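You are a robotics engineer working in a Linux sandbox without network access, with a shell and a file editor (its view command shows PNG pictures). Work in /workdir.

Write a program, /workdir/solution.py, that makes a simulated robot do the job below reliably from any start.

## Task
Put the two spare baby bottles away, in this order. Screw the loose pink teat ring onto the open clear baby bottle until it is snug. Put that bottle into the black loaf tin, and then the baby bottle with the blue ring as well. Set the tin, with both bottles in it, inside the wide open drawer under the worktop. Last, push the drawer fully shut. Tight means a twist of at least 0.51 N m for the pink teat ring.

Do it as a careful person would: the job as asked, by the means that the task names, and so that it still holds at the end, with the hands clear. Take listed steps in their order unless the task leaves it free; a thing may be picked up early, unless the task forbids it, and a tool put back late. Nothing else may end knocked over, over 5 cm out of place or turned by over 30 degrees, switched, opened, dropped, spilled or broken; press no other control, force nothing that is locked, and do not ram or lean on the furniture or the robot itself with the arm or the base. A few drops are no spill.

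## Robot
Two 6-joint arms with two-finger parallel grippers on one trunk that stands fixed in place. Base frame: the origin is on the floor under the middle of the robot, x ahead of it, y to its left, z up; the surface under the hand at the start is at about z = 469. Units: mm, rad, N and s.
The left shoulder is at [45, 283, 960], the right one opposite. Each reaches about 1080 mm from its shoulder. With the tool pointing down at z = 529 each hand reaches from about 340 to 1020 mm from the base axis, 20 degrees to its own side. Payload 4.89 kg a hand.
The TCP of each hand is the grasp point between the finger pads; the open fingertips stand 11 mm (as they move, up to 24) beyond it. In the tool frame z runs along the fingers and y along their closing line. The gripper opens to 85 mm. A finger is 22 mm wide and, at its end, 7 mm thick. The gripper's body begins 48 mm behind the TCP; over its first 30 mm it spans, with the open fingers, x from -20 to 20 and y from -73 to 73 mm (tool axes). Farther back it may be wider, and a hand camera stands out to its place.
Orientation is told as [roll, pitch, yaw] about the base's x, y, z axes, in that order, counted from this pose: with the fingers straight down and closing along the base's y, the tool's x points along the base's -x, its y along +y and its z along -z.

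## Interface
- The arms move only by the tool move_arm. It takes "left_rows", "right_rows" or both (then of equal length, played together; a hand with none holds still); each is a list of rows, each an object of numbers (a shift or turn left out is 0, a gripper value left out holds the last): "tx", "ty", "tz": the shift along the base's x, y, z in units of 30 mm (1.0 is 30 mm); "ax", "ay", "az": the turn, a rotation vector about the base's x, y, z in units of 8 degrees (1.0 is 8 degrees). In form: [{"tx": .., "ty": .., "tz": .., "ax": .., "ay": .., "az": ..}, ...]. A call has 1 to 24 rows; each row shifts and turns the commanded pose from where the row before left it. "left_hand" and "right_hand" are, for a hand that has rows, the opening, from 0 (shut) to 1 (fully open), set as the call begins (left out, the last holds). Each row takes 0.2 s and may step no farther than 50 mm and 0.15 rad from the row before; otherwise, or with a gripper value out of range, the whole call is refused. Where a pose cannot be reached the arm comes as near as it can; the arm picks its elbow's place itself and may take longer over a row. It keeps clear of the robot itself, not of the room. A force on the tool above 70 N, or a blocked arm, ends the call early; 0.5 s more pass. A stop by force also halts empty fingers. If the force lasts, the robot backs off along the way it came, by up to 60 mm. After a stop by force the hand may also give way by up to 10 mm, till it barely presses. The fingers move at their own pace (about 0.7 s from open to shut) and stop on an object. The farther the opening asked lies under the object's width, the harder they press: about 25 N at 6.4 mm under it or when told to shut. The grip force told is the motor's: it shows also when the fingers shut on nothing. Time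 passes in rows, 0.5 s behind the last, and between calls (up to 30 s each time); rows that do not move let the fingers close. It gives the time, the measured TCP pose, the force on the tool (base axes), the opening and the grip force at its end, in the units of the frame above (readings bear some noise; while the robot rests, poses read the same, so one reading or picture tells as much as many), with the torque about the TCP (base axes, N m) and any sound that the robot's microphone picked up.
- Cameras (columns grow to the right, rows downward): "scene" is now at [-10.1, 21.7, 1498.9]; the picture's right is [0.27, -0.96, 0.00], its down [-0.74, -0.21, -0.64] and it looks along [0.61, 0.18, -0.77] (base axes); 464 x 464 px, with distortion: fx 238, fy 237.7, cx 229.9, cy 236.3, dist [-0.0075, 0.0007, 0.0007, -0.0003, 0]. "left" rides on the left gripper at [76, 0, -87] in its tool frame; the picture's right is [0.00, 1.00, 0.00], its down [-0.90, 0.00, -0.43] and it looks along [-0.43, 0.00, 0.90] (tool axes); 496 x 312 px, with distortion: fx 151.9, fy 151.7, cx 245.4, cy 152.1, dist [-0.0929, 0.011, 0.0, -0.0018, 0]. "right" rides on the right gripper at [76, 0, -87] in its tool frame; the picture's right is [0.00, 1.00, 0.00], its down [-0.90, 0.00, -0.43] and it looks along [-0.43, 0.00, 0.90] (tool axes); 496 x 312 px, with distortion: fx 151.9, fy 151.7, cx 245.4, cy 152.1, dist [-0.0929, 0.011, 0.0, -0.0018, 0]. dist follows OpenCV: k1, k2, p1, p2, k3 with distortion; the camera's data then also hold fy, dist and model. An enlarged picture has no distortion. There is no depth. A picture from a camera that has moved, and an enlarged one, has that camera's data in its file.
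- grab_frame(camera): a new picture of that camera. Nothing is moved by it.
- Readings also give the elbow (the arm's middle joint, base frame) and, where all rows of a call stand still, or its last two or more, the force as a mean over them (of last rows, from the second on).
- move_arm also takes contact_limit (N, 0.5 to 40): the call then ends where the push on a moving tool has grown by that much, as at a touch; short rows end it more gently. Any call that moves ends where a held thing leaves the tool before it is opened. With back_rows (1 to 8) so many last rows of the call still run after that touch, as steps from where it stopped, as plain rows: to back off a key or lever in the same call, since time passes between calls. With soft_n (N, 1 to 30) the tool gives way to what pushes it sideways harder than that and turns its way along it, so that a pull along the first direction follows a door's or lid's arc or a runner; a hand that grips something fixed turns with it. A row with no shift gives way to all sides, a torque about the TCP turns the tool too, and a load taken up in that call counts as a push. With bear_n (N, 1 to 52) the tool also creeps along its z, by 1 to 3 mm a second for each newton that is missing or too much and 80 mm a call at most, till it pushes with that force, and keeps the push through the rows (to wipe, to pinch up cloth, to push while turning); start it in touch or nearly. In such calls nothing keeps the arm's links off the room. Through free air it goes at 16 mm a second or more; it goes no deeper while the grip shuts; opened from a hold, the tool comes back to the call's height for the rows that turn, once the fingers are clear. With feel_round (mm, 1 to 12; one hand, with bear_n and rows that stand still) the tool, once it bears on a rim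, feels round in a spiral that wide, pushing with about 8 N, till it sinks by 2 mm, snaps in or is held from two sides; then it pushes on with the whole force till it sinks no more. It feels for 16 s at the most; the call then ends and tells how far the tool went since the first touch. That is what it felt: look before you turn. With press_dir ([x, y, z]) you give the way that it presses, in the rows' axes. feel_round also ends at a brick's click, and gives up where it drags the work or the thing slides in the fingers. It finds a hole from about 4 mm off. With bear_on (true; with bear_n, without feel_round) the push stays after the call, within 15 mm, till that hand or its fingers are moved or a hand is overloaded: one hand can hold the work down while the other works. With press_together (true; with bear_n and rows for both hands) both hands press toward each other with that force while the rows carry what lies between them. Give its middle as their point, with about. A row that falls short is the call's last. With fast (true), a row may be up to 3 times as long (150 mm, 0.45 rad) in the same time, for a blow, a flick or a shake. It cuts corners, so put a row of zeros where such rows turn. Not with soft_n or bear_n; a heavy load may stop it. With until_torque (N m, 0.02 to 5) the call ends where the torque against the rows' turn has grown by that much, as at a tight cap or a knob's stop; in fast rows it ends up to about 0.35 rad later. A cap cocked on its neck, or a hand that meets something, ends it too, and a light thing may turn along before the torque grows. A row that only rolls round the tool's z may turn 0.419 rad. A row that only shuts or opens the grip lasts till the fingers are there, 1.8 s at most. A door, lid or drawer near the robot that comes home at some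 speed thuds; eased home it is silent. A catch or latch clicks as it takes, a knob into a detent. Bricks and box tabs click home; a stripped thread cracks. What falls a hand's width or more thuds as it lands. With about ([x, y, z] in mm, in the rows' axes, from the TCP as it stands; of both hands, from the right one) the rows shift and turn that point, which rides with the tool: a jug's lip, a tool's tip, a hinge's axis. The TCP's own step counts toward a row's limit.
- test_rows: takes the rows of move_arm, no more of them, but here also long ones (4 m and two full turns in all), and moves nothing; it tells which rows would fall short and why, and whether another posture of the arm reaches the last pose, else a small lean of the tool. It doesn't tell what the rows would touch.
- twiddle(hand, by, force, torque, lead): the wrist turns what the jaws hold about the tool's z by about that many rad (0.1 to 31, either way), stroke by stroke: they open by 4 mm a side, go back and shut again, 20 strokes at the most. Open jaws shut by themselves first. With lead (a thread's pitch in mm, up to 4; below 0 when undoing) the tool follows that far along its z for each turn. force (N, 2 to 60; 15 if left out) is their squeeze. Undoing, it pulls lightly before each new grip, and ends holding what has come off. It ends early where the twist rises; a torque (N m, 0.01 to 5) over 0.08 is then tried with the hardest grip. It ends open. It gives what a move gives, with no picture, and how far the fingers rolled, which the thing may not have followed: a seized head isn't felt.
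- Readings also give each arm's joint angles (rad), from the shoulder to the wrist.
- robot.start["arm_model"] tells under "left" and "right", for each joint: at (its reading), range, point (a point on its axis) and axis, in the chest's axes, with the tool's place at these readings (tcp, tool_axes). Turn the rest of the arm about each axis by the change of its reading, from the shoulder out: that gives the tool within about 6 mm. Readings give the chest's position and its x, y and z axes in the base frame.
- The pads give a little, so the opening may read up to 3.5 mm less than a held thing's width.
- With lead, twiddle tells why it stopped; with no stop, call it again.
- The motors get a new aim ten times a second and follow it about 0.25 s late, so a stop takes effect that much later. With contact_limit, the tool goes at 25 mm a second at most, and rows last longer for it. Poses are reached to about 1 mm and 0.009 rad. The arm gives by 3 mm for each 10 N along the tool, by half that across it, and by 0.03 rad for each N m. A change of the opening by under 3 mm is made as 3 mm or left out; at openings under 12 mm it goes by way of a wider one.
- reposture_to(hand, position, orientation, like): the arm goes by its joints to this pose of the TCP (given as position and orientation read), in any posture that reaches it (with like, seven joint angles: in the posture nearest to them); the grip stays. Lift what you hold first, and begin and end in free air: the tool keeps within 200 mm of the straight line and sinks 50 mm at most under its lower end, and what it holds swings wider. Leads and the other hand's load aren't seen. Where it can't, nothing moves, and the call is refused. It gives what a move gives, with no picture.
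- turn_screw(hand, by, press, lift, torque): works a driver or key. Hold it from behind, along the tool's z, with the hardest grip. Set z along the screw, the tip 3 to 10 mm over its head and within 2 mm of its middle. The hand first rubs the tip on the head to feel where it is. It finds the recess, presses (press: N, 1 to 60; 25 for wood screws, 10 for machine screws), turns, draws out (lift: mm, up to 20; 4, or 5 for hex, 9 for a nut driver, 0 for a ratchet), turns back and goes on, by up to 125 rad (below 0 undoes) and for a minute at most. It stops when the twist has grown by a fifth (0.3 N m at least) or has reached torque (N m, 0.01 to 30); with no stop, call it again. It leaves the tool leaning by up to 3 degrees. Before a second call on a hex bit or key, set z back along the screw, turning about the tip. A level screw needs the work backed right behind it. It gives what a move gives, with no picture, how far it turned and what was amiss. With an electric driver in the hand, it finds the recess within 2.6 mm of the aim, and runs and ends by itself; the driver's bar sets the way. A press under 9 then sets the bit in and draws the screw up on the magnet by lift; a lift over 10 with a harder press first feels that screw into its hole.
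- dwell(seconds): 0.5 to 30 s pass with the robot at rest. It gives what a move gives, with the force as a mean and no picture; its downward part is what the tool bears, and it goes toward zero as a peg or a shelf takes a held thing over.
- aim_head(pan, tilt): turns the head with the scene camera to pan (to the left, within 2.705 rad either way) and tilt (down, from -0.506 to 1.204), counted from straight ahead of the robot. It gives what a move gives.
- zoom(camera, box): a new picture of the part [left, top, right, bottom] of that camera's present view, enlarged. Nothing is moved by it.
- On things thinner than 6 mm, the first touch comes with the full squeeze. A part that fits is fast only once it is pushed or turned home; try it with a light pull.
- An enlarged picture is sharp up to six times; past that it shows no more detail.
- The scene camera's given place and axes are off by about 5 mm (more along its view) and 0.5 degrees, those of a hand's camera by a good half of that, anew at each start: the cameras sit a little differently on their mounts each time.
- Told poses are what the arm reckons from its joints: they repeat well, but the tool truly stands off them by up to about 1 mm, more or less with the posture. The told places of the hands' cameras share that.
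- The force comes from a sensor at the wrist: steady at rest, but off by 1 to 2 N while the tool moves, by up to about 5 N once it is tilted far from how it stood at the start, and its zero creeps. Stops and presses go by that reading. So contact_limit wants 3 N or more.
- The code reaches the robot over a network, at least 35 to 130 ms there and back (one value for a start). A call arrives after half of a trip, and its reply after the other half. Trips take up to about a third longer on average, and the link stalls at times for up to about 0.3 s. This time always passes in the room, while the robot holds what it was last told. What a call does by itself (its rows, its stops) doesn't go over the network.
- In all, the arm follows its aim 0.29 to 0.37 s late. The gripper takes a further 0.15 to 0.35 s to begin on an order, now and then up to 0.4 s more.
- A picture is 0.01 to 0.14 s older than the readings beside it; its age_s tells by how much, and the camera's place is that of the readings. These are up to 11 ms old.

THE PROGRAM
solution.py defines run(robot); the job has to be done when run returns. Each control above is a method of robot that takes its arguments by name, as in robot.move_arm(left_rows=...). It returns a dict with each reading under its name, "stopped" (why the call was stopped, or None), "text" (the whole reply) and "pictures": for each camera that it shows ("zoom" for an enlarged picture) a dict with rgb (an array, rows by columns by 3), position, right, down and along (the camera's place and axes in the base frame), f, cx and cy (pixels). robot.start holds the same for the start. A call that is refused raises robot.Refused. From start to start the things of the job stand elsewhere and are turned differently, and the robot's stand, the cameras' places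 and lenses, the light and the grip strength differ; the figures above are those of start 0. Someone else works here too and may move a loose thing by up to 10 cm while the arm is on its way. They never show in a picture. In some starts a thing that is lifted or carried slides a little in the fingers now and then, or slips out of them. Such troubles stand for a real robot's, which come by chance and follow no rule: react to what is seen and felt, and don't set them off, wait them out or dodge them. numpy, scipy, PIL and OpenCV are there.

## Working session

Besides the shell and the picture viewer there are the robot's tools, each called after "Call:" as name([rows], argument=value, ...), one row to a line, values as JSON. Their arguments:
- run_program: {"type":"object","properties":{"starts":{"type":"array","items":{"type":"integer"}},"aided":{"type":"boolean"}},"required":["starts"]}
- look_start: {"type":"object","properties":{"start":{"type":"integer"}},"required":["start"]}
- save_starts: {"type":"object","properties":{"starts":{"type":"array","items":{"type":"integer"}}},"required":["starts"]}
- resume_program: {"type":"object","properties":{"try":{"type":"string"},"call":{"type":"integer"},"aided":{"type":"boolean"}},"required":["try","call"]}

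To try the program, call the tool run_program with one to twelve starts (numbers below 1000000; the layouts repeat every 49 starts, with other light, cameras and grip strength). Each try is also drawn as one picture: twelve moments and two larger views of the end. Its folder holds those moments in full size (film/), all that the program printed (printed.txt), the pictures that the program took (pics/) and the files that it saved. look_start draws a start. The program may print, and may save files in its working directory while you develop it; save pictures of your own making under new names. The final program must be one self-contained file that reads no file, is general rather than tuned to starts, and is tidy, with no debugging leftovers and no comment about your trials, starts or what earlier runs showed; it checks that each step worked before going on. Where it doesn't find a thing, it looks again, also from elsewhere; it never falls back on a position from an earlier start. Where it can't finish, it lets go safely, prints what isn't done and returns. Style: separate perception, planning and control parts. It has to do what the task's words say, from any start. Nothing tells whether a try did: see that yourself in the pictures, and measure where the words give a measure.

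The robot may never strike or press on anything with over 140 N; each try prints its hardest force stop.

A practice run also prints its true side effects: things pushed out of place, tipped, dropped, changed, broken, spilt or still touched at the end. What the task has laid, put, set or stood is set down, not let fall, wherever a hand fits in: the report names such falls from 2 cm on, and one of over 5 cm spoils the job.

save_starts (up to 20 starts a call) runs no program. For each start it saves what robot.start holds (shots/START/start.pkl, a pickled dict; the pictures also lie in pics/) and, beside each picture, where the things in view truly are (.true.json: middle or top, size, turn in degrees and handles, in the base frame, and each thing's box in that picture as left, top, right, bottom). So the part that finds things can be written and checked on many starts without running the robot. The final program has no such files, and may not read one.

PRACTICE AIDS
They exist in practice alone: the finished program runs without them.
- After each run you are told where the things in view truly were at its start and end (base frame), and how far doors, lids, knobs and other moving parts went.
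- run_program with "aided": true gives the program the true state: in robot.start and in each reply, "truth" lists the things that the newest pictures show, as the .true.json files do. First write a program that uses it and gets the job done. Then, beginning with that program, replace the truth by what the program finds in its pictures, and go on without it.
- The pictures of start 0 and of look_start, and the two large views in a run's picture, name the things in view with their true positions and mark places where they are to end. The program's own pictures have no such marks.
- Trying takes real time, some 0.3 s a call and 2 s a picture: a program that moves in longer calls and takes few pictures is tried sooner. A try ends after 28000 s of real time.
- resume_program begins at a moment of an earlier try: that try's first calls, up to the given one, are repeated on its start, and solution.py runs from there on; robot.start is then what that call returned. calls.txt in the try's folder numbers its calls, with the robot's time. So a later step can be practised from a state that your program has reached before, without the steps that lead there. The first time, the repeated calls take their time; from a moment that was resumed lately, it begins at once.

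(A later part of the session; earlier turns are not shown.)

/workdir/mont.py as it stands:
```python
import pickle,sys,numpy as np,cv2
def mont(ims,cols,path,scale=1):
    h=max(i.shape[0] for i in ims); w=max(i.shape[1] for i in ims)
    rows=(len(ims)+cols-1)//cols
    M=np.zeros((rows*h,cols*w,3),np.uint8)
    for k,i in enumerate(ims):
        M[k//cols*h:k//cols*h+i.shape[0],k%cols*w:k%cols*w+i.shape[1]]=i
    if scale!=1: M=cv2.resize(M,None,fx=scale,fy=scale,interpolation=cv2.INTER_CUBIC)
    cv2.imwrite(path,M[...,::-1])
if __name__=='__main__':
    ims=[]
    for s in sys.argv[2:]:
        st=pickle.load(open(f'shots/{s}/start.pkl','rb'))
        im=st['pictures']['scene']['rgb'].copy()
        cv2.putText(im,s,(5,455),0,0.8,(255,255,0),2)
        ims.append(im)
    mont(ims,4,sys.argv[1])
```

```bash
cd /workdir; cat src/c_see.py; cat t_v.py; cat t_marg.py; cat data.py
```

```text
# ---- keeping track

LEAST_QUALITY = {TIN: 0.28, OPEN: 0.16, RING: 0.33, PINK: 0.33, BLUE: 0.33}
SURE_QUALITY, LEAST_PROOF = 0.42, 0.24
LEAST_SEEN = 0.35              # a thing of which less is in view cannot be judged
LEAST_SLOPE = 0.24             # nor can one that is seen along a flatter line
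SEEN_TWICE = 1.25
NEARBY, FAR_MOVE = 22.0, 120.0


def trial_places(name, points, yaws):
    """Rows of x and y, for the tin with each of the yaws."""
    if name != TIN:
        return points[:, :2]
    index, yaw = combinations(np.arange(len(points)), yaws)
    return np.c_[points[index, :2], yaw]


class Eyes:
    """Finds the room and the things, and keeps the scene up to date."""

    def __init__(self, body):
        self.body, self.cameras = body, Cameras(body)
        for hand in HANDS:
            pads = placed(body.pose(hand), np.vstack([PAD_CORNERS * [1, side, 1] for side in (1.15, -1.15)]))
            self.cameras.remount(hand, find_hand_mount(self.cameras.close_up(hand, pads), body.pose(hand)))
        self.scene = Scene(self.find_kitchen())
        self.cameras.remount("scene", find_mount(self.cameras.plain["scene"], self.scene.room))
        self.along = {}        # how far along the worktop things were seen for sure
        self.glance()

    def find_kitchen(self):
        """The room frame; where the first pictures do not show it, the head looks about."""
        pictures = list(self.cameras.first)
        for aside in (0.0, 500.0, -500.0, None):
            room, quality = find_room(pictures)
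            if quality > 0.16:
                return room
            if aside is not None:
                pictures.append(self.cameras.aim_head(vec(600.0, aside, DRAWER_TOP_Z)))
        raise Setback("the open drawer is not in sight")

    def around(self, name, margin):
        """Points that stand so far out round a thing."""
        spheres = moved_spheres(self.scene.things[name], thing_spheres(name))
        out = np.vstack([np.eye(3), -np.eye(3)])
        return (spheres[:, None, :3] + (spheres[:, 3:, None] + [margin, margin, min(margin, 20)]) * out).reshape(-1, 3)

    def among_others(self, name, picture):
        """The picture with the other things standing in the way of the named one."""
        return picture.hidden_by(np.vstack([picture.blockers, self.scene.spheres(besides=[name])]))

    def vacant(self, name, points):
        """Those of the points where the thing would not stand inside another."""
        for other, pose in self.scene.things.items():
            if other != name and TIN not in (name, other) and other in self.scene.loose():
                points = points[length((points - origin(pose))[:, :2]) > 48]
            elif other == TIN and name == OPEN:
                points = points[(np.abs(local(pose, points)[:, :2]) > TIN_HALF).any(1)]
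        return points

    # ---- things whose places are not known

    def glance(self):
        """Get a first idea of the worktop without moving an arm."""
        whole, enlarged = self.overview()
        self.search([TIN, BLUE, RING, OPEN], [enlarged] + [self.cameras.plain[hand] for hand in HANDS])
        self.scene.clutter = map_clutter([enlarged], self.cameras.first + [whole], self.scene)
        self.scene.doubted.update(self.scene.things)

    def overview(self):
        """Turn the head to the worktop: its whole picture and an enlarged one."""
        room, middle = self.scene.room, self.middle()
        whole = self.cameras.aim_head(placed(room, vec([330.0], middle, WORKTOP_Z))[0])
        corners = vec(*combinations((WORKTOP_EDGE_U, WALL_U - 40), (middle - 550, middle + 450), (WORKTOP_Z, WORKTOP_Z + 160)))
        return whole, self.cameras.close_up("scene", placed(room, corners))

    def floors(self, name, drawer_too):
        """The places where a thing is looked for: points on the worktop, and perhaps in the drawer."""
        room, step = self.scene.room, 12.0 if name == TIN else 7.0
        points = placed(room, vec(*combinations(np.arange(WORKTOP_EDGE_U + 20, WALL_U - 25, step), np.arange(-1400.0, 1400.0, step)), WORKTOP_Z))
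        yield points[np.min([length(points - arm.base) for arm in self.body.arms.values()], 0) < 1150]
        if drawer_too:
            yield placed(room, vec(*combinations(np.arange(PANEL_IN_U + 30, FRONTS_U, step), np.arange(-400.0, 400.0, step)), DRAWER_FLOOR_Z))

    def search(self, names, pictures, drawer_too=False):
        """Find the named things anywhere that the pictures show; returns whether each shows in more than one."""
        scene, borne_out = self.scene, []
        for name in names:
            scene.things.pop(name, None)
        for name in names:
            views = [self.among_others(name, picture) for picture in pictures]
            found = [locate(name, views, trial_places(name, self.vacant(name, points), np.radians(np.arange(0, 180, 9.0))), points[0, 2])
                     for points in self.floors(name, drawer_too)]
            proofs = [(match.quality - CHANCE_QUALITY[name]) * match.seen for match in found]
            best = found[np.argmax(proofs)]
            if best.quality > LEAST_QUALITY[name] and max(proofs) > LEAST_PROOF:
                in_tin = name != TIN and scene.over_tin(best.pose)
                scene.things[name] = shifted(best.pose, in_tin * TIN_FLOOR_Z * UP)
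                borne_out.append(best.seen > SEEN_TWICE)
                if (borne_out[-1] or name == TIN) and best.quality > SURE_QUALITY and name != OPEN:
                    self.along[name] = local(scene.room, origin(best.pose))[1]
        return sum(borne_out) == len(names)

    def middle(self):
        """Where along the worktop to look: among the things that were seen for sure, else before the robot."""
        along = list(self.along.values()) or [local(self.scene.room, np.zeros(3))[1]]
        return (min(along) + max(along)) / 2

    # ---- things whose places are known

    def match(self, name, picture, reach):
        """The best fit of a thing within reach of where it is thought to be."""
        pose, step = self.scene.things[name], (10.0 if name == TIN else 6.0)
        sight = origin(picture.pose) - origin(pose) - (name == TIN) * TIN_HEIGHT * UP
        if sight[2] < LEAST_SLOPE * length(sight[:2]):
            return Match(pose, 0.0, 0.0)
        shifts = vec(*combinations(*[step * np.arange(-(reach // step), reach // step + 1)] * 2), 0.0)
        points = np.vstack([origin(pose), self.vacant(name, origin(pose) + shifts[length(shifts) <= reach])])
        yaws = yaw_of(pose) + 0.12 * np.array([0, -1, 1, -2, 2, -3, 3, -4, 4])[:9 if reach > NEARBY else 3]
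        places = trial_places(name, points, yaws)
        match = locate(name, [picture], places, pose[2, 3], places[0])
        return match if name == TIN else replace(match, pose=frame(origin(match.pose), yaw_of(pose)))

    def notice_moves(self, picture):
        """Follow each loose thing that the picture shows to have left its place for another."""
        for name in sorted(self.scene.loose(), key=lambda name: name != TIN) if picture else ():
            view = self.among_others(name, picture)
            here = self.match(name, view, NEARBY)
            if here.seen < LEAST_SEEN:
                continue
            there = self.match(name, view, FAR_MOVE)
            clear = there.seen > LEAST_SEEN and there.quality > max(LEAST_QUALITY[name] + 0.1, here.quality + 0.08)
            best = there if clear else here
            if best.quality > LEAST_QUALITY[name] + 0.1 and length(origin(best.pose) - origin(self.scene.things[name])) > NEARBY:
                self.scene.move(name, best.pose)

    def watch(self):
        """See with the head's camera whether anything has been moved."""
        if names := [name for name in self.scene.loose() if not self.scene.in_drawer(name)]:
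            self.notice_moves(self.cameras.close_up("scene", np.vstack([self.around(name, FAR_MOVE) for name in names])))

    def glimpse(self, name, hand):
        """See with a hand's camera whether a thing, or what stands round it, has been moved."""
        self.notice_moves(self.cameras.close_up(hand, self.around(name, FAR_MOVE)))

    def inspect(self, name, hand):
        """Take a close look at a thing, and at what stands round it."""
        self.glimpse(name, hand)
        if picture := self.cameras.close_up(hand, self.around(name, 30.0)):
            match = self.match(name, self.among_others(name, picture), NEARBY)
            if match.seen > LEAST_SEEN and match.quality < LEAST_QUALITY[name]:
                self.scene.doubted.add(name)
                raise Setback(f"the {name} is not to be seen at its place")
            if match.seen > LEAST_SEEN:
                self.scene.things[name] = match.pose

    def sight(self, name, hand):
        """An enlarged picture of a thing right under the hand."""
        if (picture := self.cameras.close_up(hand, self.around(name, 14.0))) is None:
            raise Setback(f"the {name} is out of the camera's view")
        return picture

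    def pinpoint(self, name, pictures):
        """The exact foot of a bottle, from pictures taken all round it."""
        foot, quality = pinpoint(name, pictures, origin(self.scene.things[name]))
        if quality < 0.2:
            self.scene.doubted.add(name)
            raise Setback(f"the top of the {name} is not to be made out")
        self.scene.things[name] = frame(foot)
        return foot

    def ring_offset(self, hand):
        """How far the gripped ring sits off the tool's axis."""
        foot, slid = ring_in_hand(self.sight(RING, hand), origin(self.scene.things[RING]))
        offset = (foot - origin(self.body.pose(hand))) * [1, 1, 0]
        if not -5.5 < slid < 1.0 or length(offset) > 5:
            raise Setback("the ring has slid in the fingers")
        return offset


from data import *
run=sys.argv[1]; ims=[]
for n in sys.argv[2:]:
    p=load(glob.glob(f'runs/{run}/p{int(n):03d}_*.pkl')[0]); im=np.ascontiguousarray(p.rgb.copy())
    for name in (OPEN,RING,BLUE,TIN):
        if TRUE[name] in p.d['truth'] and 'centre' in p.d['truth'][TRUE[name]]:
            px=p.project(origin(true(p,name))[None])[0]
            if np.isfinite(px).all(): cv2.circle(im,tuple(int(v) for v in px),3,(0,255,0),1)
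    cv2.putText(im,f'{n} {p.camera}',(3,12),0,.45,(255,255,0)); ims.append(im)
show(ims,3,'a.png',496)
from data import *
class B: arms=ARMS
for run in sorted(glob.glob('runs/02[345]_*')):
    cl=sorted(glob.glob(run+'/clutter*.pkl'))[1]; n=int(cl[-7:-4]); _,room,things=pickle.load(open(cl,'rb'))
    P=[load(f) for f in sorted(glob.glob(run+'/p*_survey.pkl')) if 9<=int(os.path.basename(f)[1:4])<=n]
    E=Eyes.__new__(Eyes); E.body=B; out=[]
    for name in (TIN,BLUE,RING,OPEN):
        E.scene=Scene(room,None,{k:v for k,v in things.items() if (TIN,BLUE,RING,OPEN).index(k)<(TIN,BLUE,RING,OPEN).index(name)})
        if name in (TIN,RING): continue
        views=[E.among_others(name,p) for p in P]; pts=E.vacant(name,next(E.floors(name,False))); far=length(pts-origin(things[name]))>70
        r=[]
        for sel in (~far,far):
            m=locate(name,views,pts[sel,:2],910.); r.append(f'q{m.quality:.2f} s{m.seen:.1f} P{(m.quality-CHANCE_QUALITY[name])*m.seen:.2f}')
        out.append(f'{name[:4]} true {r[0]} false {r[1]} at {local(room,origin(m.pose))[:2].round().astype(int)}')
    print(run[5:],len(P),' | '.join(out),flush=True)
import sys,time,json,pickle,glob,os
PARTS=[f for f in ('a_model','b_kin','c_scene','c_camera','c_fit','c_see','d_plan') if os.path.exists(f'/workdir/src/{f}.py')]
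for _f in PARTS: exec(compile(open(f'/workdir/src/{_f}.py').read(),_f,'exec'))
from mont import mont
TRUE = {OPEN: 'pink baby bottle', PINK: 'pink baby bottle', BLUE: 'chilled milk bottle', TIN: 'loaf tin', RING: 'pink teat ring'}
def load(f,cal=True):
    d=pickle.load(open(f,'rb')); p=Picture.__new__(Picture); p.__dict__.update(d['pic']); p.d=d; p.file=f
    p._tones={}
    if not hasattr(p,'blockers'): p.blockers=np.vstack([np.column_stack(ARMS[h].spheres(*p.robot[h])) for h in HANDS])
    if cal and 'mounts' not in d: p.pose=p.told@mounts_of(os.path.dirname(f))[p.camera]
    return p
@functools.cache
def mounts_of(run):
    c=run+'/mounts.pkl'
    if os.path.exists(c): return pickle.load(open(c,'rb'))
    P={p.camera:p for p in (load(f,False) for f in sorted(glob.glob(run+'/p*_first.pkl')))}; M={}
    for h in HANDS:
        tool=ARMS[h].pose(P[h].robot[h][0]); M[h]=find_hand_mount(P[h],tool); P[h].pose=P[h].told@M[h]
    room=find_room(list(P.values()))[0]; M['scene']=find_mount(P['scene'],room); M['room']=room
    pickle.dump(M,open(c,'wb')); return M
def true(p,name):
    t=p.d['truth'][TRUE[name]]
    return frame(np.r_[t['centre'][:2],t['foot_top_z'][0]],math.radians(t['yaw']) if name==TIN else 0.)
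def files(pat,runs='01[56]_*'): return sorted(glob.glob(f'/workdir/runs/{runs}/p*_{pat}.pkl'))
def show(ims,cols,path,size=None):
    ims=[i if i.ndim==3 else np.dstack([i]*3) for i in ims]
    if size: ims=[cv2.resize(i,(size,int(size*i.shape[0]/i.shape[1])),interpolation=cv2.INTER_AREA) for i in ims]
    W=max(i.shape[1] for i in ims); rows=[]
    for k in range(0,len(ims),cols):
        r=ims[k:k+cols]; H=max(i.shape[0] for i in r); o=np.zeros((H,W*cols,3),np.uint8)
        for j,i in enumerate(r): o[:i.shape[0],j*W:j*W+i.shape[1]]=i
        rows.append(o)
    cv2.imwrite('/workdir/view/'+path,np.vstack(rows)[...,::-1])
class StartBody:
    def __init__(s,st):
        s.reading=st; s.robot=s; s.start=st
        s.arms={h:Arm(st['arm_model'][h],np.array(st['chest position'])) for h in HANDS}
    def pose(s,hand):
        pose=frame(np.array(s.reading[f"{hand}_position"])); pose[:3,:3]=Rotation.from_euler("xyz",s.reading[f"{hand}_orientation"]).as_matrix()@np.diag([-1.,1,-1]); return pose
    def joints(s,hand): return np.array(s.reading[f"{hand}_joint angles"])[REAL_JOINTS]
    def opening(s,hand): return s.reading[f"{hand}_opening"]
    def spheres(s,hand): return np.column_stack(s.arms[hand].spheres(s.joints(hand),s.opening(hand)))
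def shot(n):
    st=pickle.load(open(f'/workdir/shots/{n}/start.pkl','rb')); b=StartBody(st); T={}
    for c in ('scene','left','right'):
        j=json.load(open(f'/workdir/shots/{n}/pics/000_{c}.true.json'))
        for t in (j if isinstance(j,list) else j['things']): T[t['name']]=t
    d=T['wide middle drawer inside']; room=frame(np.array(d['top'])*[1,1,0],math.radians(d['yaw']+90))
    return b,T,room
ARMS=shot(0)[0].arms
def draw(p,im,edges,col,k=1):
    for e in edges:
        q=p.project(e.points[0]); q=q[np.isfinite(q).all(1)]
        for a in q: cv2.circle(im,tuple(int(x) for x in np.rint(((a+.5)*k-.5)*16)),14,col,-1,cv2.LINE_AA,4)
    return im
IN_TOOL=Cameras(shot(0)[0]).in_tool['left']
```

```bash
cd /workdir; cat src/f_job.py; cat src/z_dev.py; grep -hE "SETBACK|MOVED|EXCEPTION|BIG|TILT" runs/026_*/log.txt | cut -c1-260 | head -60
```

```text
# ======================================================================================
# The job
# ======================================================================================

STEPS = ("screw the pink ring on", "put the pink bottle into the tin", "put the blue bottle into the tin",
         "set the tin in the drawer", "push the drawer shut")
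TIGHTENING_TORQUE = 1.3 * SNUG_TORQUE
THREAD_LEAD = 3.5
LEAST_THREAD_TURN = 2.5        # a ring that binds sooner sits askew
MOST_MOVES, MOST_SETBACKS = 32, 14

# Rounds of looks at the worktop: for the left and the right hand, how far from the things' middle, and the dip.
SURVEY_ROUNDS = (((220, 60), (-220, 60)), ((0, 45), (-520, 55)), ((480, 50), (40, 42)))


class Job:
    """Takes whichever step is due, judging by what is seen, until all is done."""

    def __init__(self, robot):
        self.body = Body(robot)
        self.eyes = Eyes(self.body)
        self.handler = Handler(self.body, self.eyes)
        self.scene, self.planner = self.eyes.scene, self.handler.planner
        self.ring_on = self.ring_tight = self.drawer_used = self.drawer_shut = False
        self.ring_turned = 0.0

    def steps_left(self):
        scene = self.scene
        steps = ((self.ring_tight, self.screw_ring), (scene.in_tin(PINK), lambda: self.put_in_tin(PINK)),
                 (scene.in_tin(BLUE), lambda: self.put_in_tin(BLUE)), (scene.in_drawer(TIN), self.put_tin_away),
                 (self.drawer_shut, self.push_drawer))
        return [(words, action) for words, (done, action) in zip(STEPS, steps) if not done]

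    def run(self):
        """Work until all is done or there have been too many setbacks; returns the steps that are left."""
        setbacks = 0
        for _ in range(MOST_MOVES):
            if not self.steps_left() or setbacks >= MOST_SETBACKS:
                break
            try:
                self.handler.free_hands()
                if self.scene.pushed == 0:
                    self.look_round()
                self.steps_left()[0][1]()
            except Exception as trouble:
                setbacks += getattr(trouble, "weight", Lost.weight)
                print(f"Setback: {trouble}")
                if setbacks % 3 == 0:
                    self.scene.doubted.update(self.scene.things)
        try:
            self.handler.free_hands()
        except Exception as trouble:
            print(f"The hands are not drawn in: {trouble}")
        return [words for words, _ in self.steps_left()]

    # ---- finding the things

    def missing(self):
        needed = [TIN, BLUE] + ([PINK] if self.ring_on else [RING, OPEN])
        return [name for name in needed if name not in self.scene.things]

    def look_round(self):
        """Bring the scene up to date."""
        while self.scene.doubted:
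            self.scene.things.pop(self.scene.doubted.pop(), None)
        self.eyes.watch()
        if self.missing():
            self.survey(self.missing())

    def survey(self, wanted):
        """Look for things and map what stands round them: with the head, then with the hands from more and more places."""
        eyes, scene = self.eyes, self.scene
        whole, enlarged = eyes.overview()
        close, distant, middle = [enlarged], eyes.cameras.first + [whole], eyes.middle()
        for looks in SURVEY_ROUNDS:
            for hand, (aside, dip) in zip(HANDS, looks):
                close += self.view_of(hand, vec(400.0, middle + aside, WORKTOP_Z), dip)
                if self.drawer_used:
                    close += self.view_of(hand, vec(-40.0, 0.0, DRAWER_FLOOR_Z), 75)
            if eyes.search(wanted, close, self.drawer_used):
                break
        scene.clutter = map_clutter(close, distant, scene)
        if lost := self.missing():
            if not self.ring_tight and (RING in lost or PINK in lost):
                self.ring_on = not self.ring_on
                scene.doubted.update((OPEN, RING, PINK))
            raise Lost("not found: " + ", ".join(lost))

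    def view_of(self, hand, place, dip):
        """A list with the hand's picture of a place in the room frame, empty if it cannot be had."""
        target = placed(self.scene.room, place[None])[0]
        if not self.handler.look_at(hand, target, 420.0 + 0.4 * (WORKTOP_Z - place[2]), math.radians(dip)):
            return []
        picture = self.eyes.cameras.whole(hand)
        self.handler.rest(hand)
        return [picture]

    # ---- the ring

    def screw_ring(self):
        """Do what screwing needs next: make room, or hold the bottle and turn the ring on."""
        planner, handler, things = self.planner, self.handler, self.scene.things
        bottle = planner.bottle()
        options = planner.choose_screwing(with_ring=bottle == OPEN)
        if not options:
            options = planner.choose_screwing(with_ring=False)
            if not (options and handler.bring(RING, lambda: planner.free_spots(RING, [options[0].screwer]))):
                raise Setback("there is no place to screw the ring on")
        elif length(options[0].spot - origin(things[bottle])) > 1:
            spots = frame(np.array([option.spot for option in options])), 0.5 * np.arange(len(options))
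            if not (handler.bring(bottle, lambda: spots) or handler.bring(bottle, lambda: planner.free_spots(bottle, HANDS))):
                raise Setback(f"no hand can move the {bottle}")
        else:
            plan = options[0]
            handler.take(plan.holder, bottle, plan.hold, lambda: planner.holding_space(plan.holder), JAWS[OPEN])
            neck = self.pinpoint(plan.screwer, bottle)
            if bottle == OPEN:
                neck = self.seat_ring(plan.screwer, neck)
            self.tighten(plan.screwer, neck)

    def pinpoint(self, hand, name):
        """A bottle's foot, seen from above with the wrist turned three ways."""
        sweep = self.planner.sweep(hand, origin(self.scene.things[name]), NECK_LOOK_Z + (name == PINK) * 40)
        way = self.planner.taking_space(hand, name).approaches(sweep[:1], standoff=0.0)[0][0]
        self.handler.travel(hand, way[:1], FULL_OPENING)
        pictures = []
        for poses, pace in ((way[1:4], CAREFUL), (sweep[1:3], ROLLING), (sweep[3:], ROLLING)):
            self.body.follow(hand, poses, pace)
            self.body.settle(hand, poses[-1])
            pictures.append(self.eyes.sight(name, hand))
        return self.eyes.pinpoint(name, pictures)

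    def over_neck(self, hand, neck, ring_z):
        """The upright tool pose that has the ring's foot so far above the bottle's foot."""
        return tool_frame(neck + (ring_z + RING_GRIP_Z) * UP, yaw_of(self.body.pose(hand)) + math.pi, math.pi / 2)

    def seat_ring(self, hand, neck):
        """Fetch the ring, let it down over the neck and open the fingers; returns where the neck was felt to be."""
        body, handler, planner, scene = self.body, self.handler, self.planner, self.scene
        grips, room = planner.ring_grips(hand)
        if room[0] < LEAST_ROOM:
            raise Setback("the ring cannot be reached beside the bottle")
        handler.take(hand, RING, grips[0], lambda: planner.taking_space(hand, RING))
        handler.carry(hand, lambda: (frame(neck + (BOTTLE_HEIGHT + LIFT) * UP)[None], np.zeros(1)))
        offset = self.eyes.ring_offset(hand)
        above = self.over_neck(hand, neck - offset, BOTTLE_HEIGHT + 7)
        handler.move_load(hand, above, CAREFUL)
        body.settle(hand, above)
        seated_z = neck[2] + RING_SEATED_Z + RING_GRIP_Z
        if not handler.move_load(hand, shifted(above, -24 * UP), CREEP, contact_limit=TOUCH_N):
            raise Setback("the ring met no bottle")
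        if body.pose(hand)[2, 3] > seated_z + 2.5:
            felt = body.stay(hand, 2, bear_n=8.0, feel_round=6.0)["stopped"] or ""
            if body.pose(hand)[2, 3] > seated_z + 2.5 and "two sides" not in felt:
                handler.move_load(hand, shifted(body.pose(hand), 25 * UP), CAREFUL)
                raise Setback("the ring does not drop over the neck")
            neck = neck + (origin(body.pose(hand)) - origin(above)) * [1, 1, 0]
        handler.open_up(hand)
        del scene.things[RING], scene.things[OPEN]
        scene.things[PINK], scene.held = frame(neck), dict.fromkeys(scene.held, PINK)
        self.ring_on, self.ring_turned = True, 0.0
        return neck

    def tighten(self, hand, neck):
        """Turn the seated ring until the wrist measures more twist than snug needs; take it off if it does not run true."""
        body, scene = self.body, self.scene
        grip = self.over_neck(hand, neck, RING_SEATED_Z)
        body.follow(hand, grip, CAREFUL)
        body.settle(hand, grip)
        for _ in range(2):
            reply = body.call("twiddle", hand=hand, by=7.0, force=30.0, torque=TIGHTENING_TORQUE, lead=THREAD_LEAD)
            self.ring_turned += reply["fingers rolled"]
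            if "rose to the torque" in reply["text"]:
                self.ring_tight = self.ring_turned > LEAST_THREAD_TURN
                break
        if not self.ring_tight:
            self.take_ring_off(hand, neck)
            raise Setback("the ring did not run tight on the thread")
        scene.held[hand] = PINK
        self.handler.let_go(hand)

    def take_ring_off(self, hand, neck):
        body, scene = self.body, self.scene
        body.call("twiddle", hand=hand, by=-min(self.ring_turned, 5.0) - 2.0, force=30.0, lead=-THREAD_LEAD)
        if self.handler.grips(hand, JAWS[RING][1]):
            del scene.things[PINK]
            scene.things.update({OPEN: frame(neck), RING: frame(origin(body.pose(hand)) - RING_GRIP_Z * UP)})
            scene.held, self.ring_on = {**dict.fromkeys(scene.held, OPEN), hand: RING}, False
            self.handler.move_load(hand, self.over_neck(hand, neck, BOTTLE_HEIGHT + LIFT), CAREFUL)

    # ---- the tin

    def put_in_tin(self, name):
        """Do what filling needs next: draw the tin near, or stand the bottle in it."""
        planner, handler = self.planner, self.handler
        if not self.scene.contents(TIN) and planner.loading_room(self.scene.things[TIN][None])[0] < 20:
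            if not (handler.bring(TIN, planner.tin_stations) or self.make_way()):
                raise Setback("no hand can draw the tin near")
        elif not (handler.bring(name, lambda: planner.slots(name)) or handler.bring(name, lambda: planner.free_spots(name, HANDS))):
            raise Setback(f"no hand can bring the {name} to the tin")

    def make_way(self):
        """Move a bottle out of the lane along which the tin could be drawn near; returns whether one was moved."""
        lane, things = self.planner.tin_lane(), self.scene.things
        return lane is not None and any(self.handler.bring(name, lambda: self.planner.free_spots(name, HANDS, lane))
                                        for name in (BLUE, PINK) if gap_to(name, things[name][None], lane)[0] < 20)

    def put_tin_away(self):
        self.drawer_used = True
        if not (self.handler.bring(TIN, self.planner.drawer_places) or self.handler.bring(TIN, self.planner.tin_stations)):
            raise Setback("no hand can lift the tin")

    # ---- the drawer

    def push_drawer(self):
        """Push the drawer in as far as one stroke goes; the last stroke eases it home."""
        body, scene, inward = self.body, self.scene, self.scene.room[:3, 0]
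        if (push := self.planner.choose_push()) is None:
            raise Setback("no hand can push the drawer")
        hand, way = push.hand, self.planner.way_to_push(push.touch)
        self.handler.travel(hand, way[:1], 0.0)
        body.follow(hand, way[1:-1], LOADED)
        before, last = scene.pushed, scene.pushed + push.stroke > DRAWER_TRAVEL - 1
        try:
            body.follow(hand, shifted(push.touch, max(push.stroke - 20 * last, 0) * inward), CAREFUL)
            if last:
                self.drawer_shut = self.ease_home(hand, shifted(push.touch, (DRAWER_TRAVEL - before) * inward))
        finally:
            scene.pushed = min(max(before, before + (origin(body.pose(hand)) - origin(push.touch)) @ inward), DRAWER_TRAVEL)
        body.follow(hand, self.planner.way_to_push(body.pose(hand))[-2::-1], LOADED)
        if last and not self.drawer_shut:
            raise Setback("the drawer has not come home")

    def ease_home(self, hand, home):
        """Push on until the drawer stops, and harder if its catch has not clicked; returns whether it is shut."""
        body, inward, clicks = self.body, self.scene.room[:3, 0], self.body.clicks
        for limit in (20.0, 40.0):
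            stopped = body.follow(hand, shifted(home, 20 * inward), CREEP, contact_limit=limit)
            if body.clicks > clicks:
                break
        return stopped and (origin(home) - origin(body.pose(hand))) @ inward < 15


def run(robot):
    try:
        left = Job(robot).run()
    except Setback as setback:
        print(f"Setback: {setback}")
        left = STEPS
    print("Not done: " + "; ".join(left) if left else "Done.")


import pickle, time, traceback
TRUE = {OPEN: 'pink baby bottle', PINK: 'pink baby bottle', BLUE: 'chilled milk bottle', TIN: 'loaf tin', RING: 'pink teat ring'}
class D: T = {}; n = 0; clock = 0; scene = None; tag = 'first'; fresh = (); log = open('log.txt', 'w')
def L(*a): print(f'{D.clock:6.1f}', *a, file=D.log, flush=True)
def _true(name):
    t = D.T.get(TRUE[name])
    return None if t is None else frame(np.r_[t['centre'][:2], t['foot_top_z'][0]], math.radians(t['yaw']) if name == TIN else 0.0)
def _err(name, pose):
    t = _true(name)
    if t is None: return 'at ' + str(local(D.scene.room, origin(pose)).round().astype(int))
    d = origin(pose) - origin(t); tilt = D.T[TRUE[name]]['tilt']
    return (f"err {length(d[:2]):.1f} dz {d[2]:.0f}" + (f" yaw {math.degrees(wrap(2 * (yaw_of(pose) - yaw_of(t))) / 2):.1f}" if name == TIN else '')
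            + (f' TILT {tilt}' if tilt > 2 else '') + (' BIG' if length(d[:2]) > 10 else '') + ('' if TRUE[name] in D.fresh else ' (stale)'))
def _wrap(cls, name):
    def deco(f):
        old = getattr(cls, name); setattr(cls, name, lambda self, *a, **k: f(old, self, *a, **k))
    return deco
@_wrap(Body, 'call')
def _(old, self, control, **a):
    r = old(self, control, **a); D.clock = r.get('clock', D.clock)
    if 'pictures' in r and r['pictures']: D.fresh = [t['name'] for t in r.get('truth', [])]
    for t in r.get('truth', []): D.T[t['name']] = t
    known = ('clock', 'left_', 'right_', 'chest', 'head pan', 'left joints', 'right joints')
    extra = [l[:130] for l in r['text'].split('\n') if not l.startswith(known)]
    if control in ('move_arm', 'twiddle') and extra:
        h = a.get('hand') or ('left' if 'left_rows' in a else 'right')
        L(control, h, r[h + '_position'], r[h + '_wrist_force'], r[h + '_opening'], r[h + '_finger_force'], extra)
    return r
@_wrap(Cameras, '_picture')
def _(old, self, camera, data):
    p = old(self, camera, data); D.n += 1
    pickle.dump(dict(pic=dict(p.__dict__), mounts=dict(self.mounts), truth=dict(D.T), fresh=D.fresh, tool=None if camera == 'scene' else self.body.pose(camera),
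                     things=dict(D.scene.things) if D.scene else {}, room=D.scene.room if D.scene else None), open(f'p{D.n:03d}_{D.tag}.pkl', 'wb'))
    return p
@_wrap(Eyes, '__init__')
def _(old, self, body):
    for t in body.robot.start.get('truth', []): D.T[t['name']] = t
    old(self, body)
    L('room', origin(self.scene.room).round(1), round(math.degrees(yaw_of(self.scene.room)), 2), D.T.get('wide middle drawer inside', {}).get('top'), {c: origin(m).round(1).tolist() for c, m in self.cameras.mounts.items()})
@_wrap(Eyes, 'overview')
def _(old, self, *a): D.tag = 'survey'; D.scene = self.scene; return old(self, *a)
@_wrap(Eyes, 'watch')
def _(old, self): D.tag = 'watch'; old(self)
@_wrap(Eyes, 'sight')
def _(old, self, name, hand): D.tag = 'sight_' + name.replace(' ', ''); return old(self, name, hand)
_locate = locate
def locate(*a):
    D.match = _locate(*a); D.matches = getattr(D, 'matches', [])[-7:] + [(a[0], D.match)]; return D.match
@_wrap(Eyes, 'search')
def _(old, self, names, pictures, *a):
    D.matches = []; t = time.time(); ok = old(self, names, pictures, *a)
    L(f'search {len(pictures)} pics {time.time() - t:.0f}s:', '; '.join(f"{n} q{m.quality:.2f} s{m.seen:.1f} {_err(n, m.pose)}" for n, m in D.matches if m.seen > 0 and (m.pose[2, 3] > 900 or m.quality > .2)))
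    return ok
@_wrap(Eyes, 'notice_moves')
def _(old, self, picture):
    was = dict(self.scene.things); old(self, picture)
    for n, p in self.scene.things.items():
        if length(origin(p) - origin(was[n])) > 1: L('MOVED', f'p{D.n}', picture.camera, n, (origin(p) - origin(was[n])).round(), _err(n, p))
@_wrap(Eyes, 'glimpse')
def _(old, self, name, hand):
    if not D.tag.startswith('inspect') or getattr(D, 'done', 0): D.tag = 'glimpse_' + name.replace(' ', '')
    old(self, name, hand)
@_wrap(Eyes, 'inspect')
def _(old, self, name, hand):
    D.done = 0; D.tag = 'inspect_' + name.replace(' ', ''); was = self.scene.things[name]
    try: old(self, name, hand)
    finally: D.done = 1; L('inspect', f'p{D.n}', hand, name, f"q{D.match.quality:.2f} s{D.match.seen:.2f} shift {length(origin(D.match.pose) - origin(was)):.1f}", _err(name, D.match.pose))
_pinpoint = pinpoint
def pinpoint(name, pictures, foot):
    f, q = _pinpoint(name, pictures, foot); L('pinpoint', name, f'q{q:.2f} shift {length(f - foot):.1f}', f.round(1), _err(name, frame(f))); return f, q
_ring = ring_in_hand
def ring_in_hand(picture, foot):
    f, s = _ring(picture, foot); L('ring in hand', (f - foot).round(1), f'slid {s:.1f}', _err(RING, frame(f))); return f, s
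_map = map_clutter
def map_clutter(close, distant, scene):
    c = _map(close, distant, scene); pickle.dump((c.heights, scene.room, dict(scene.things)), open(f'clutter{D.n:03d}.pkl', 'wb')); return c
@_wrap(Handler, 'take')
def _(old, self, hand, name, grip, *a):
    L('take', hand, name, f'p{math.degrees(math.asin(min(1, -grip[2, 2]))):.0f} slack {self.planner.slack}'); old(self, hand, name, grip, *a)
    L('took', f"{self.body.opening(hand)} mm {self.body.reading[hand + '_finger_force']:.0f} N")
_si = Setback.__init__
def _si2(self, *a): _si(self, *a); L('SETBACK', *a)
Setback.__init__ = _si2
_print = print
def print(*a, **k):
    import sys
    if sys.exc_info()[0] and not issubclass(sys.exc_info()[0], Setback): L('EXCEPTION', traceback.format_exc())
    _print(*a, **k)
_run = run
def run(robot):
    t = time.process_time()
    try: _run(robot)
    finally: print(f'clock {D.clock:.0f} cpu {time.process_time() - t:.0f} pics {D.n}')
   4.0 search 3 pics 18s: loaf tin q0.58 s1.2 err 4.1 dz 0 yaw 0.8; blue bottle q0.60 s1.6 err 5.6 dz 0; pink ring q0.49 s2.0 err 4.1 dz 0; open bottle q0.43 s1.0 err 10.2 dz 0 BIG
   4.4 search 3 pics 14s: loaf tin q0.65 s1.0 err 1.1 dz 0 yaw -1.1; blue bottle q0.32 s0.2 err 139.7 dz 0 BIG; pink ring q0.49 s3.0 err 2.4 dz 0; open bottle q0.34 s1.4 err 2.1 dz 0
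 102.7 MOVED p23 right open bottle [64. 30.  0.] err 0.8 dz 0
 102.7 SETBACK the open bottle is not where it was
  56.8 MOVED p14 right blue bottle [-15. -17.   0.] err 25.8 dz 0 BIG
  69.7 MOVED p17 scene blue bottle [14. 17.  0.] err 3.9 dz 0
   4.1 search 3 pics 14s: loaf tin q0.59 s1.6 err 6.4 dz 0 yaw 0.6; blue bottle q0.48 s0.8 err 1046.3 dz 0 BIG; pink ring q0.47 s3.0 err 4.5 dz 0; open bottle q0.47 s1.0 err 6.9 dz 0
   4.0 search 3 pics 13s: loaf tin q0.61 s1.1 err 1.7 dz 0 yaw -0.2; blue bottle q0.37 s1.0 err 882.1 dz 0 BIG; pink ring q0.50 s2.0 err 0.5 dz 0; open bottle q0.43 s1.0 err 7.5 dz 0
   4.2 search 3 pics 18s: loaf tin q0.61 s1.1 err 5.7 dz 0 yaw 0.7; blue bottle q0.32 s1.2 err 913.2 dz 0 BIG; pink ring q0.48 s2.5 err 3.2 dz 0; open bottle q0.06 s1.6 err 6.2 dz 0
  34.8 search 3 pics 14s: loaf tin q0.57 s2.9 err 5.5 dz 0 yaw 0.1; blue bottle q0.56 s2.0 err 4.8 dz 0; pink ring q0.52 s3.0 err 1.4 dz 0; open bottle q0.09 s1.6 err 10.0 dz 0 BIG
  83.6 SETBACK not found: open bottle
 134.6 search 5 pics 4s: open bottle q0.08 s2.1 err 632.0 dz 0 BIG
 154.3 search 7 pics 5s: open bottle q-0.30 s4.3 err 619.0 dz 0 BIG
 154.3 SETBACK not found: open bottle
 178.2 search 3 pics 2s: open bottle q0.14 s1.2 err 601.2 dz 0 BIG
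 196.0 search 5 pics 4s: open bottle q0.17 s0.3 err 688.5 dz 0 BIG
 215.6 SETBACK not found: open bottle
 238.5 search 3 pics 6s: loaf tin q0.57 s3.0 err 5.0 dz 0 yaw 0.3; blue bottle q0.54 s3.0 err 4.4 dz 0; pink ring q0.49 s3.0 err 1.7 dz 0 (stale); open bottle q0.09 s1.1 err 630.1 dz 0 BIG
 260.3 search 5 pics 11s: loaf tin q0.54 s5.0 err 5.1 dz 0 yaw -0.2; blue bottle q0.54 s5.0 err 3.9 dz 0; pink ring q0.48 s4.0 err 0.8 dz 0 (stale); open bottle q0.07 s1.2 err 523.9 dz 0 BIG
 286.5 search 7 pics 17s: loaf tin q0.54 s6.8 err 4.8 dz 0 yaw 0.1; blue bottle q0.54 s6.1 err 4.5 dz 0; pink ring q0.49 s6.0 err 1.1 dz 0; open bottle q-0.02 s4.1 err 630.6 dz 0 BIG
 286.5 SETBACK not found: open bottle
   4.2 search 3 pics 14s: loaf tin q0.59 s1.2 err 6.0 dz 0 yaw 0.9; blue bottle q0.63 s0.8 err 5.8 dz 0; pink ring q0.48 s2.3 at [230  59 910]; open bottle q0.30 s1.0 err 11.4 dz 0 BIG
   4.3 search 3 pics 15s: loaf tin q0.24 s2.2 err 466.2 dz 0 yaw -83.0 BIG; blue bottle q0.55 s1.0 err 2.8 dz 0; pink ring q0.45 s3.0 err 1.2 dz 0; open bottle q0.30 s1.0 err 3.2 dz 0
  56.6 MOVED p14 right open bottle [-89. -35.   0.] err 4.8 dz 0
  56.6 SETBACK the open bottle is not where it was
   4.3 search 3 pics 12s: loaf tin q0.61 s1.0 err 2.5 dz 0 yaw 0.1; blue bottle q0.34 s1.0 err 866.5 dz 0 BIG; pink ring q0.50 s2.0 at [233  60 910]; open bottle q0.50 s1.0 err 6.4 dz 0
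```

```bash
cd /workdir; OMP_NUM_THREADS=1 python3 t_v.py 026_start342 9 10 11 12 13 14 15
```

```text
(no output)
```

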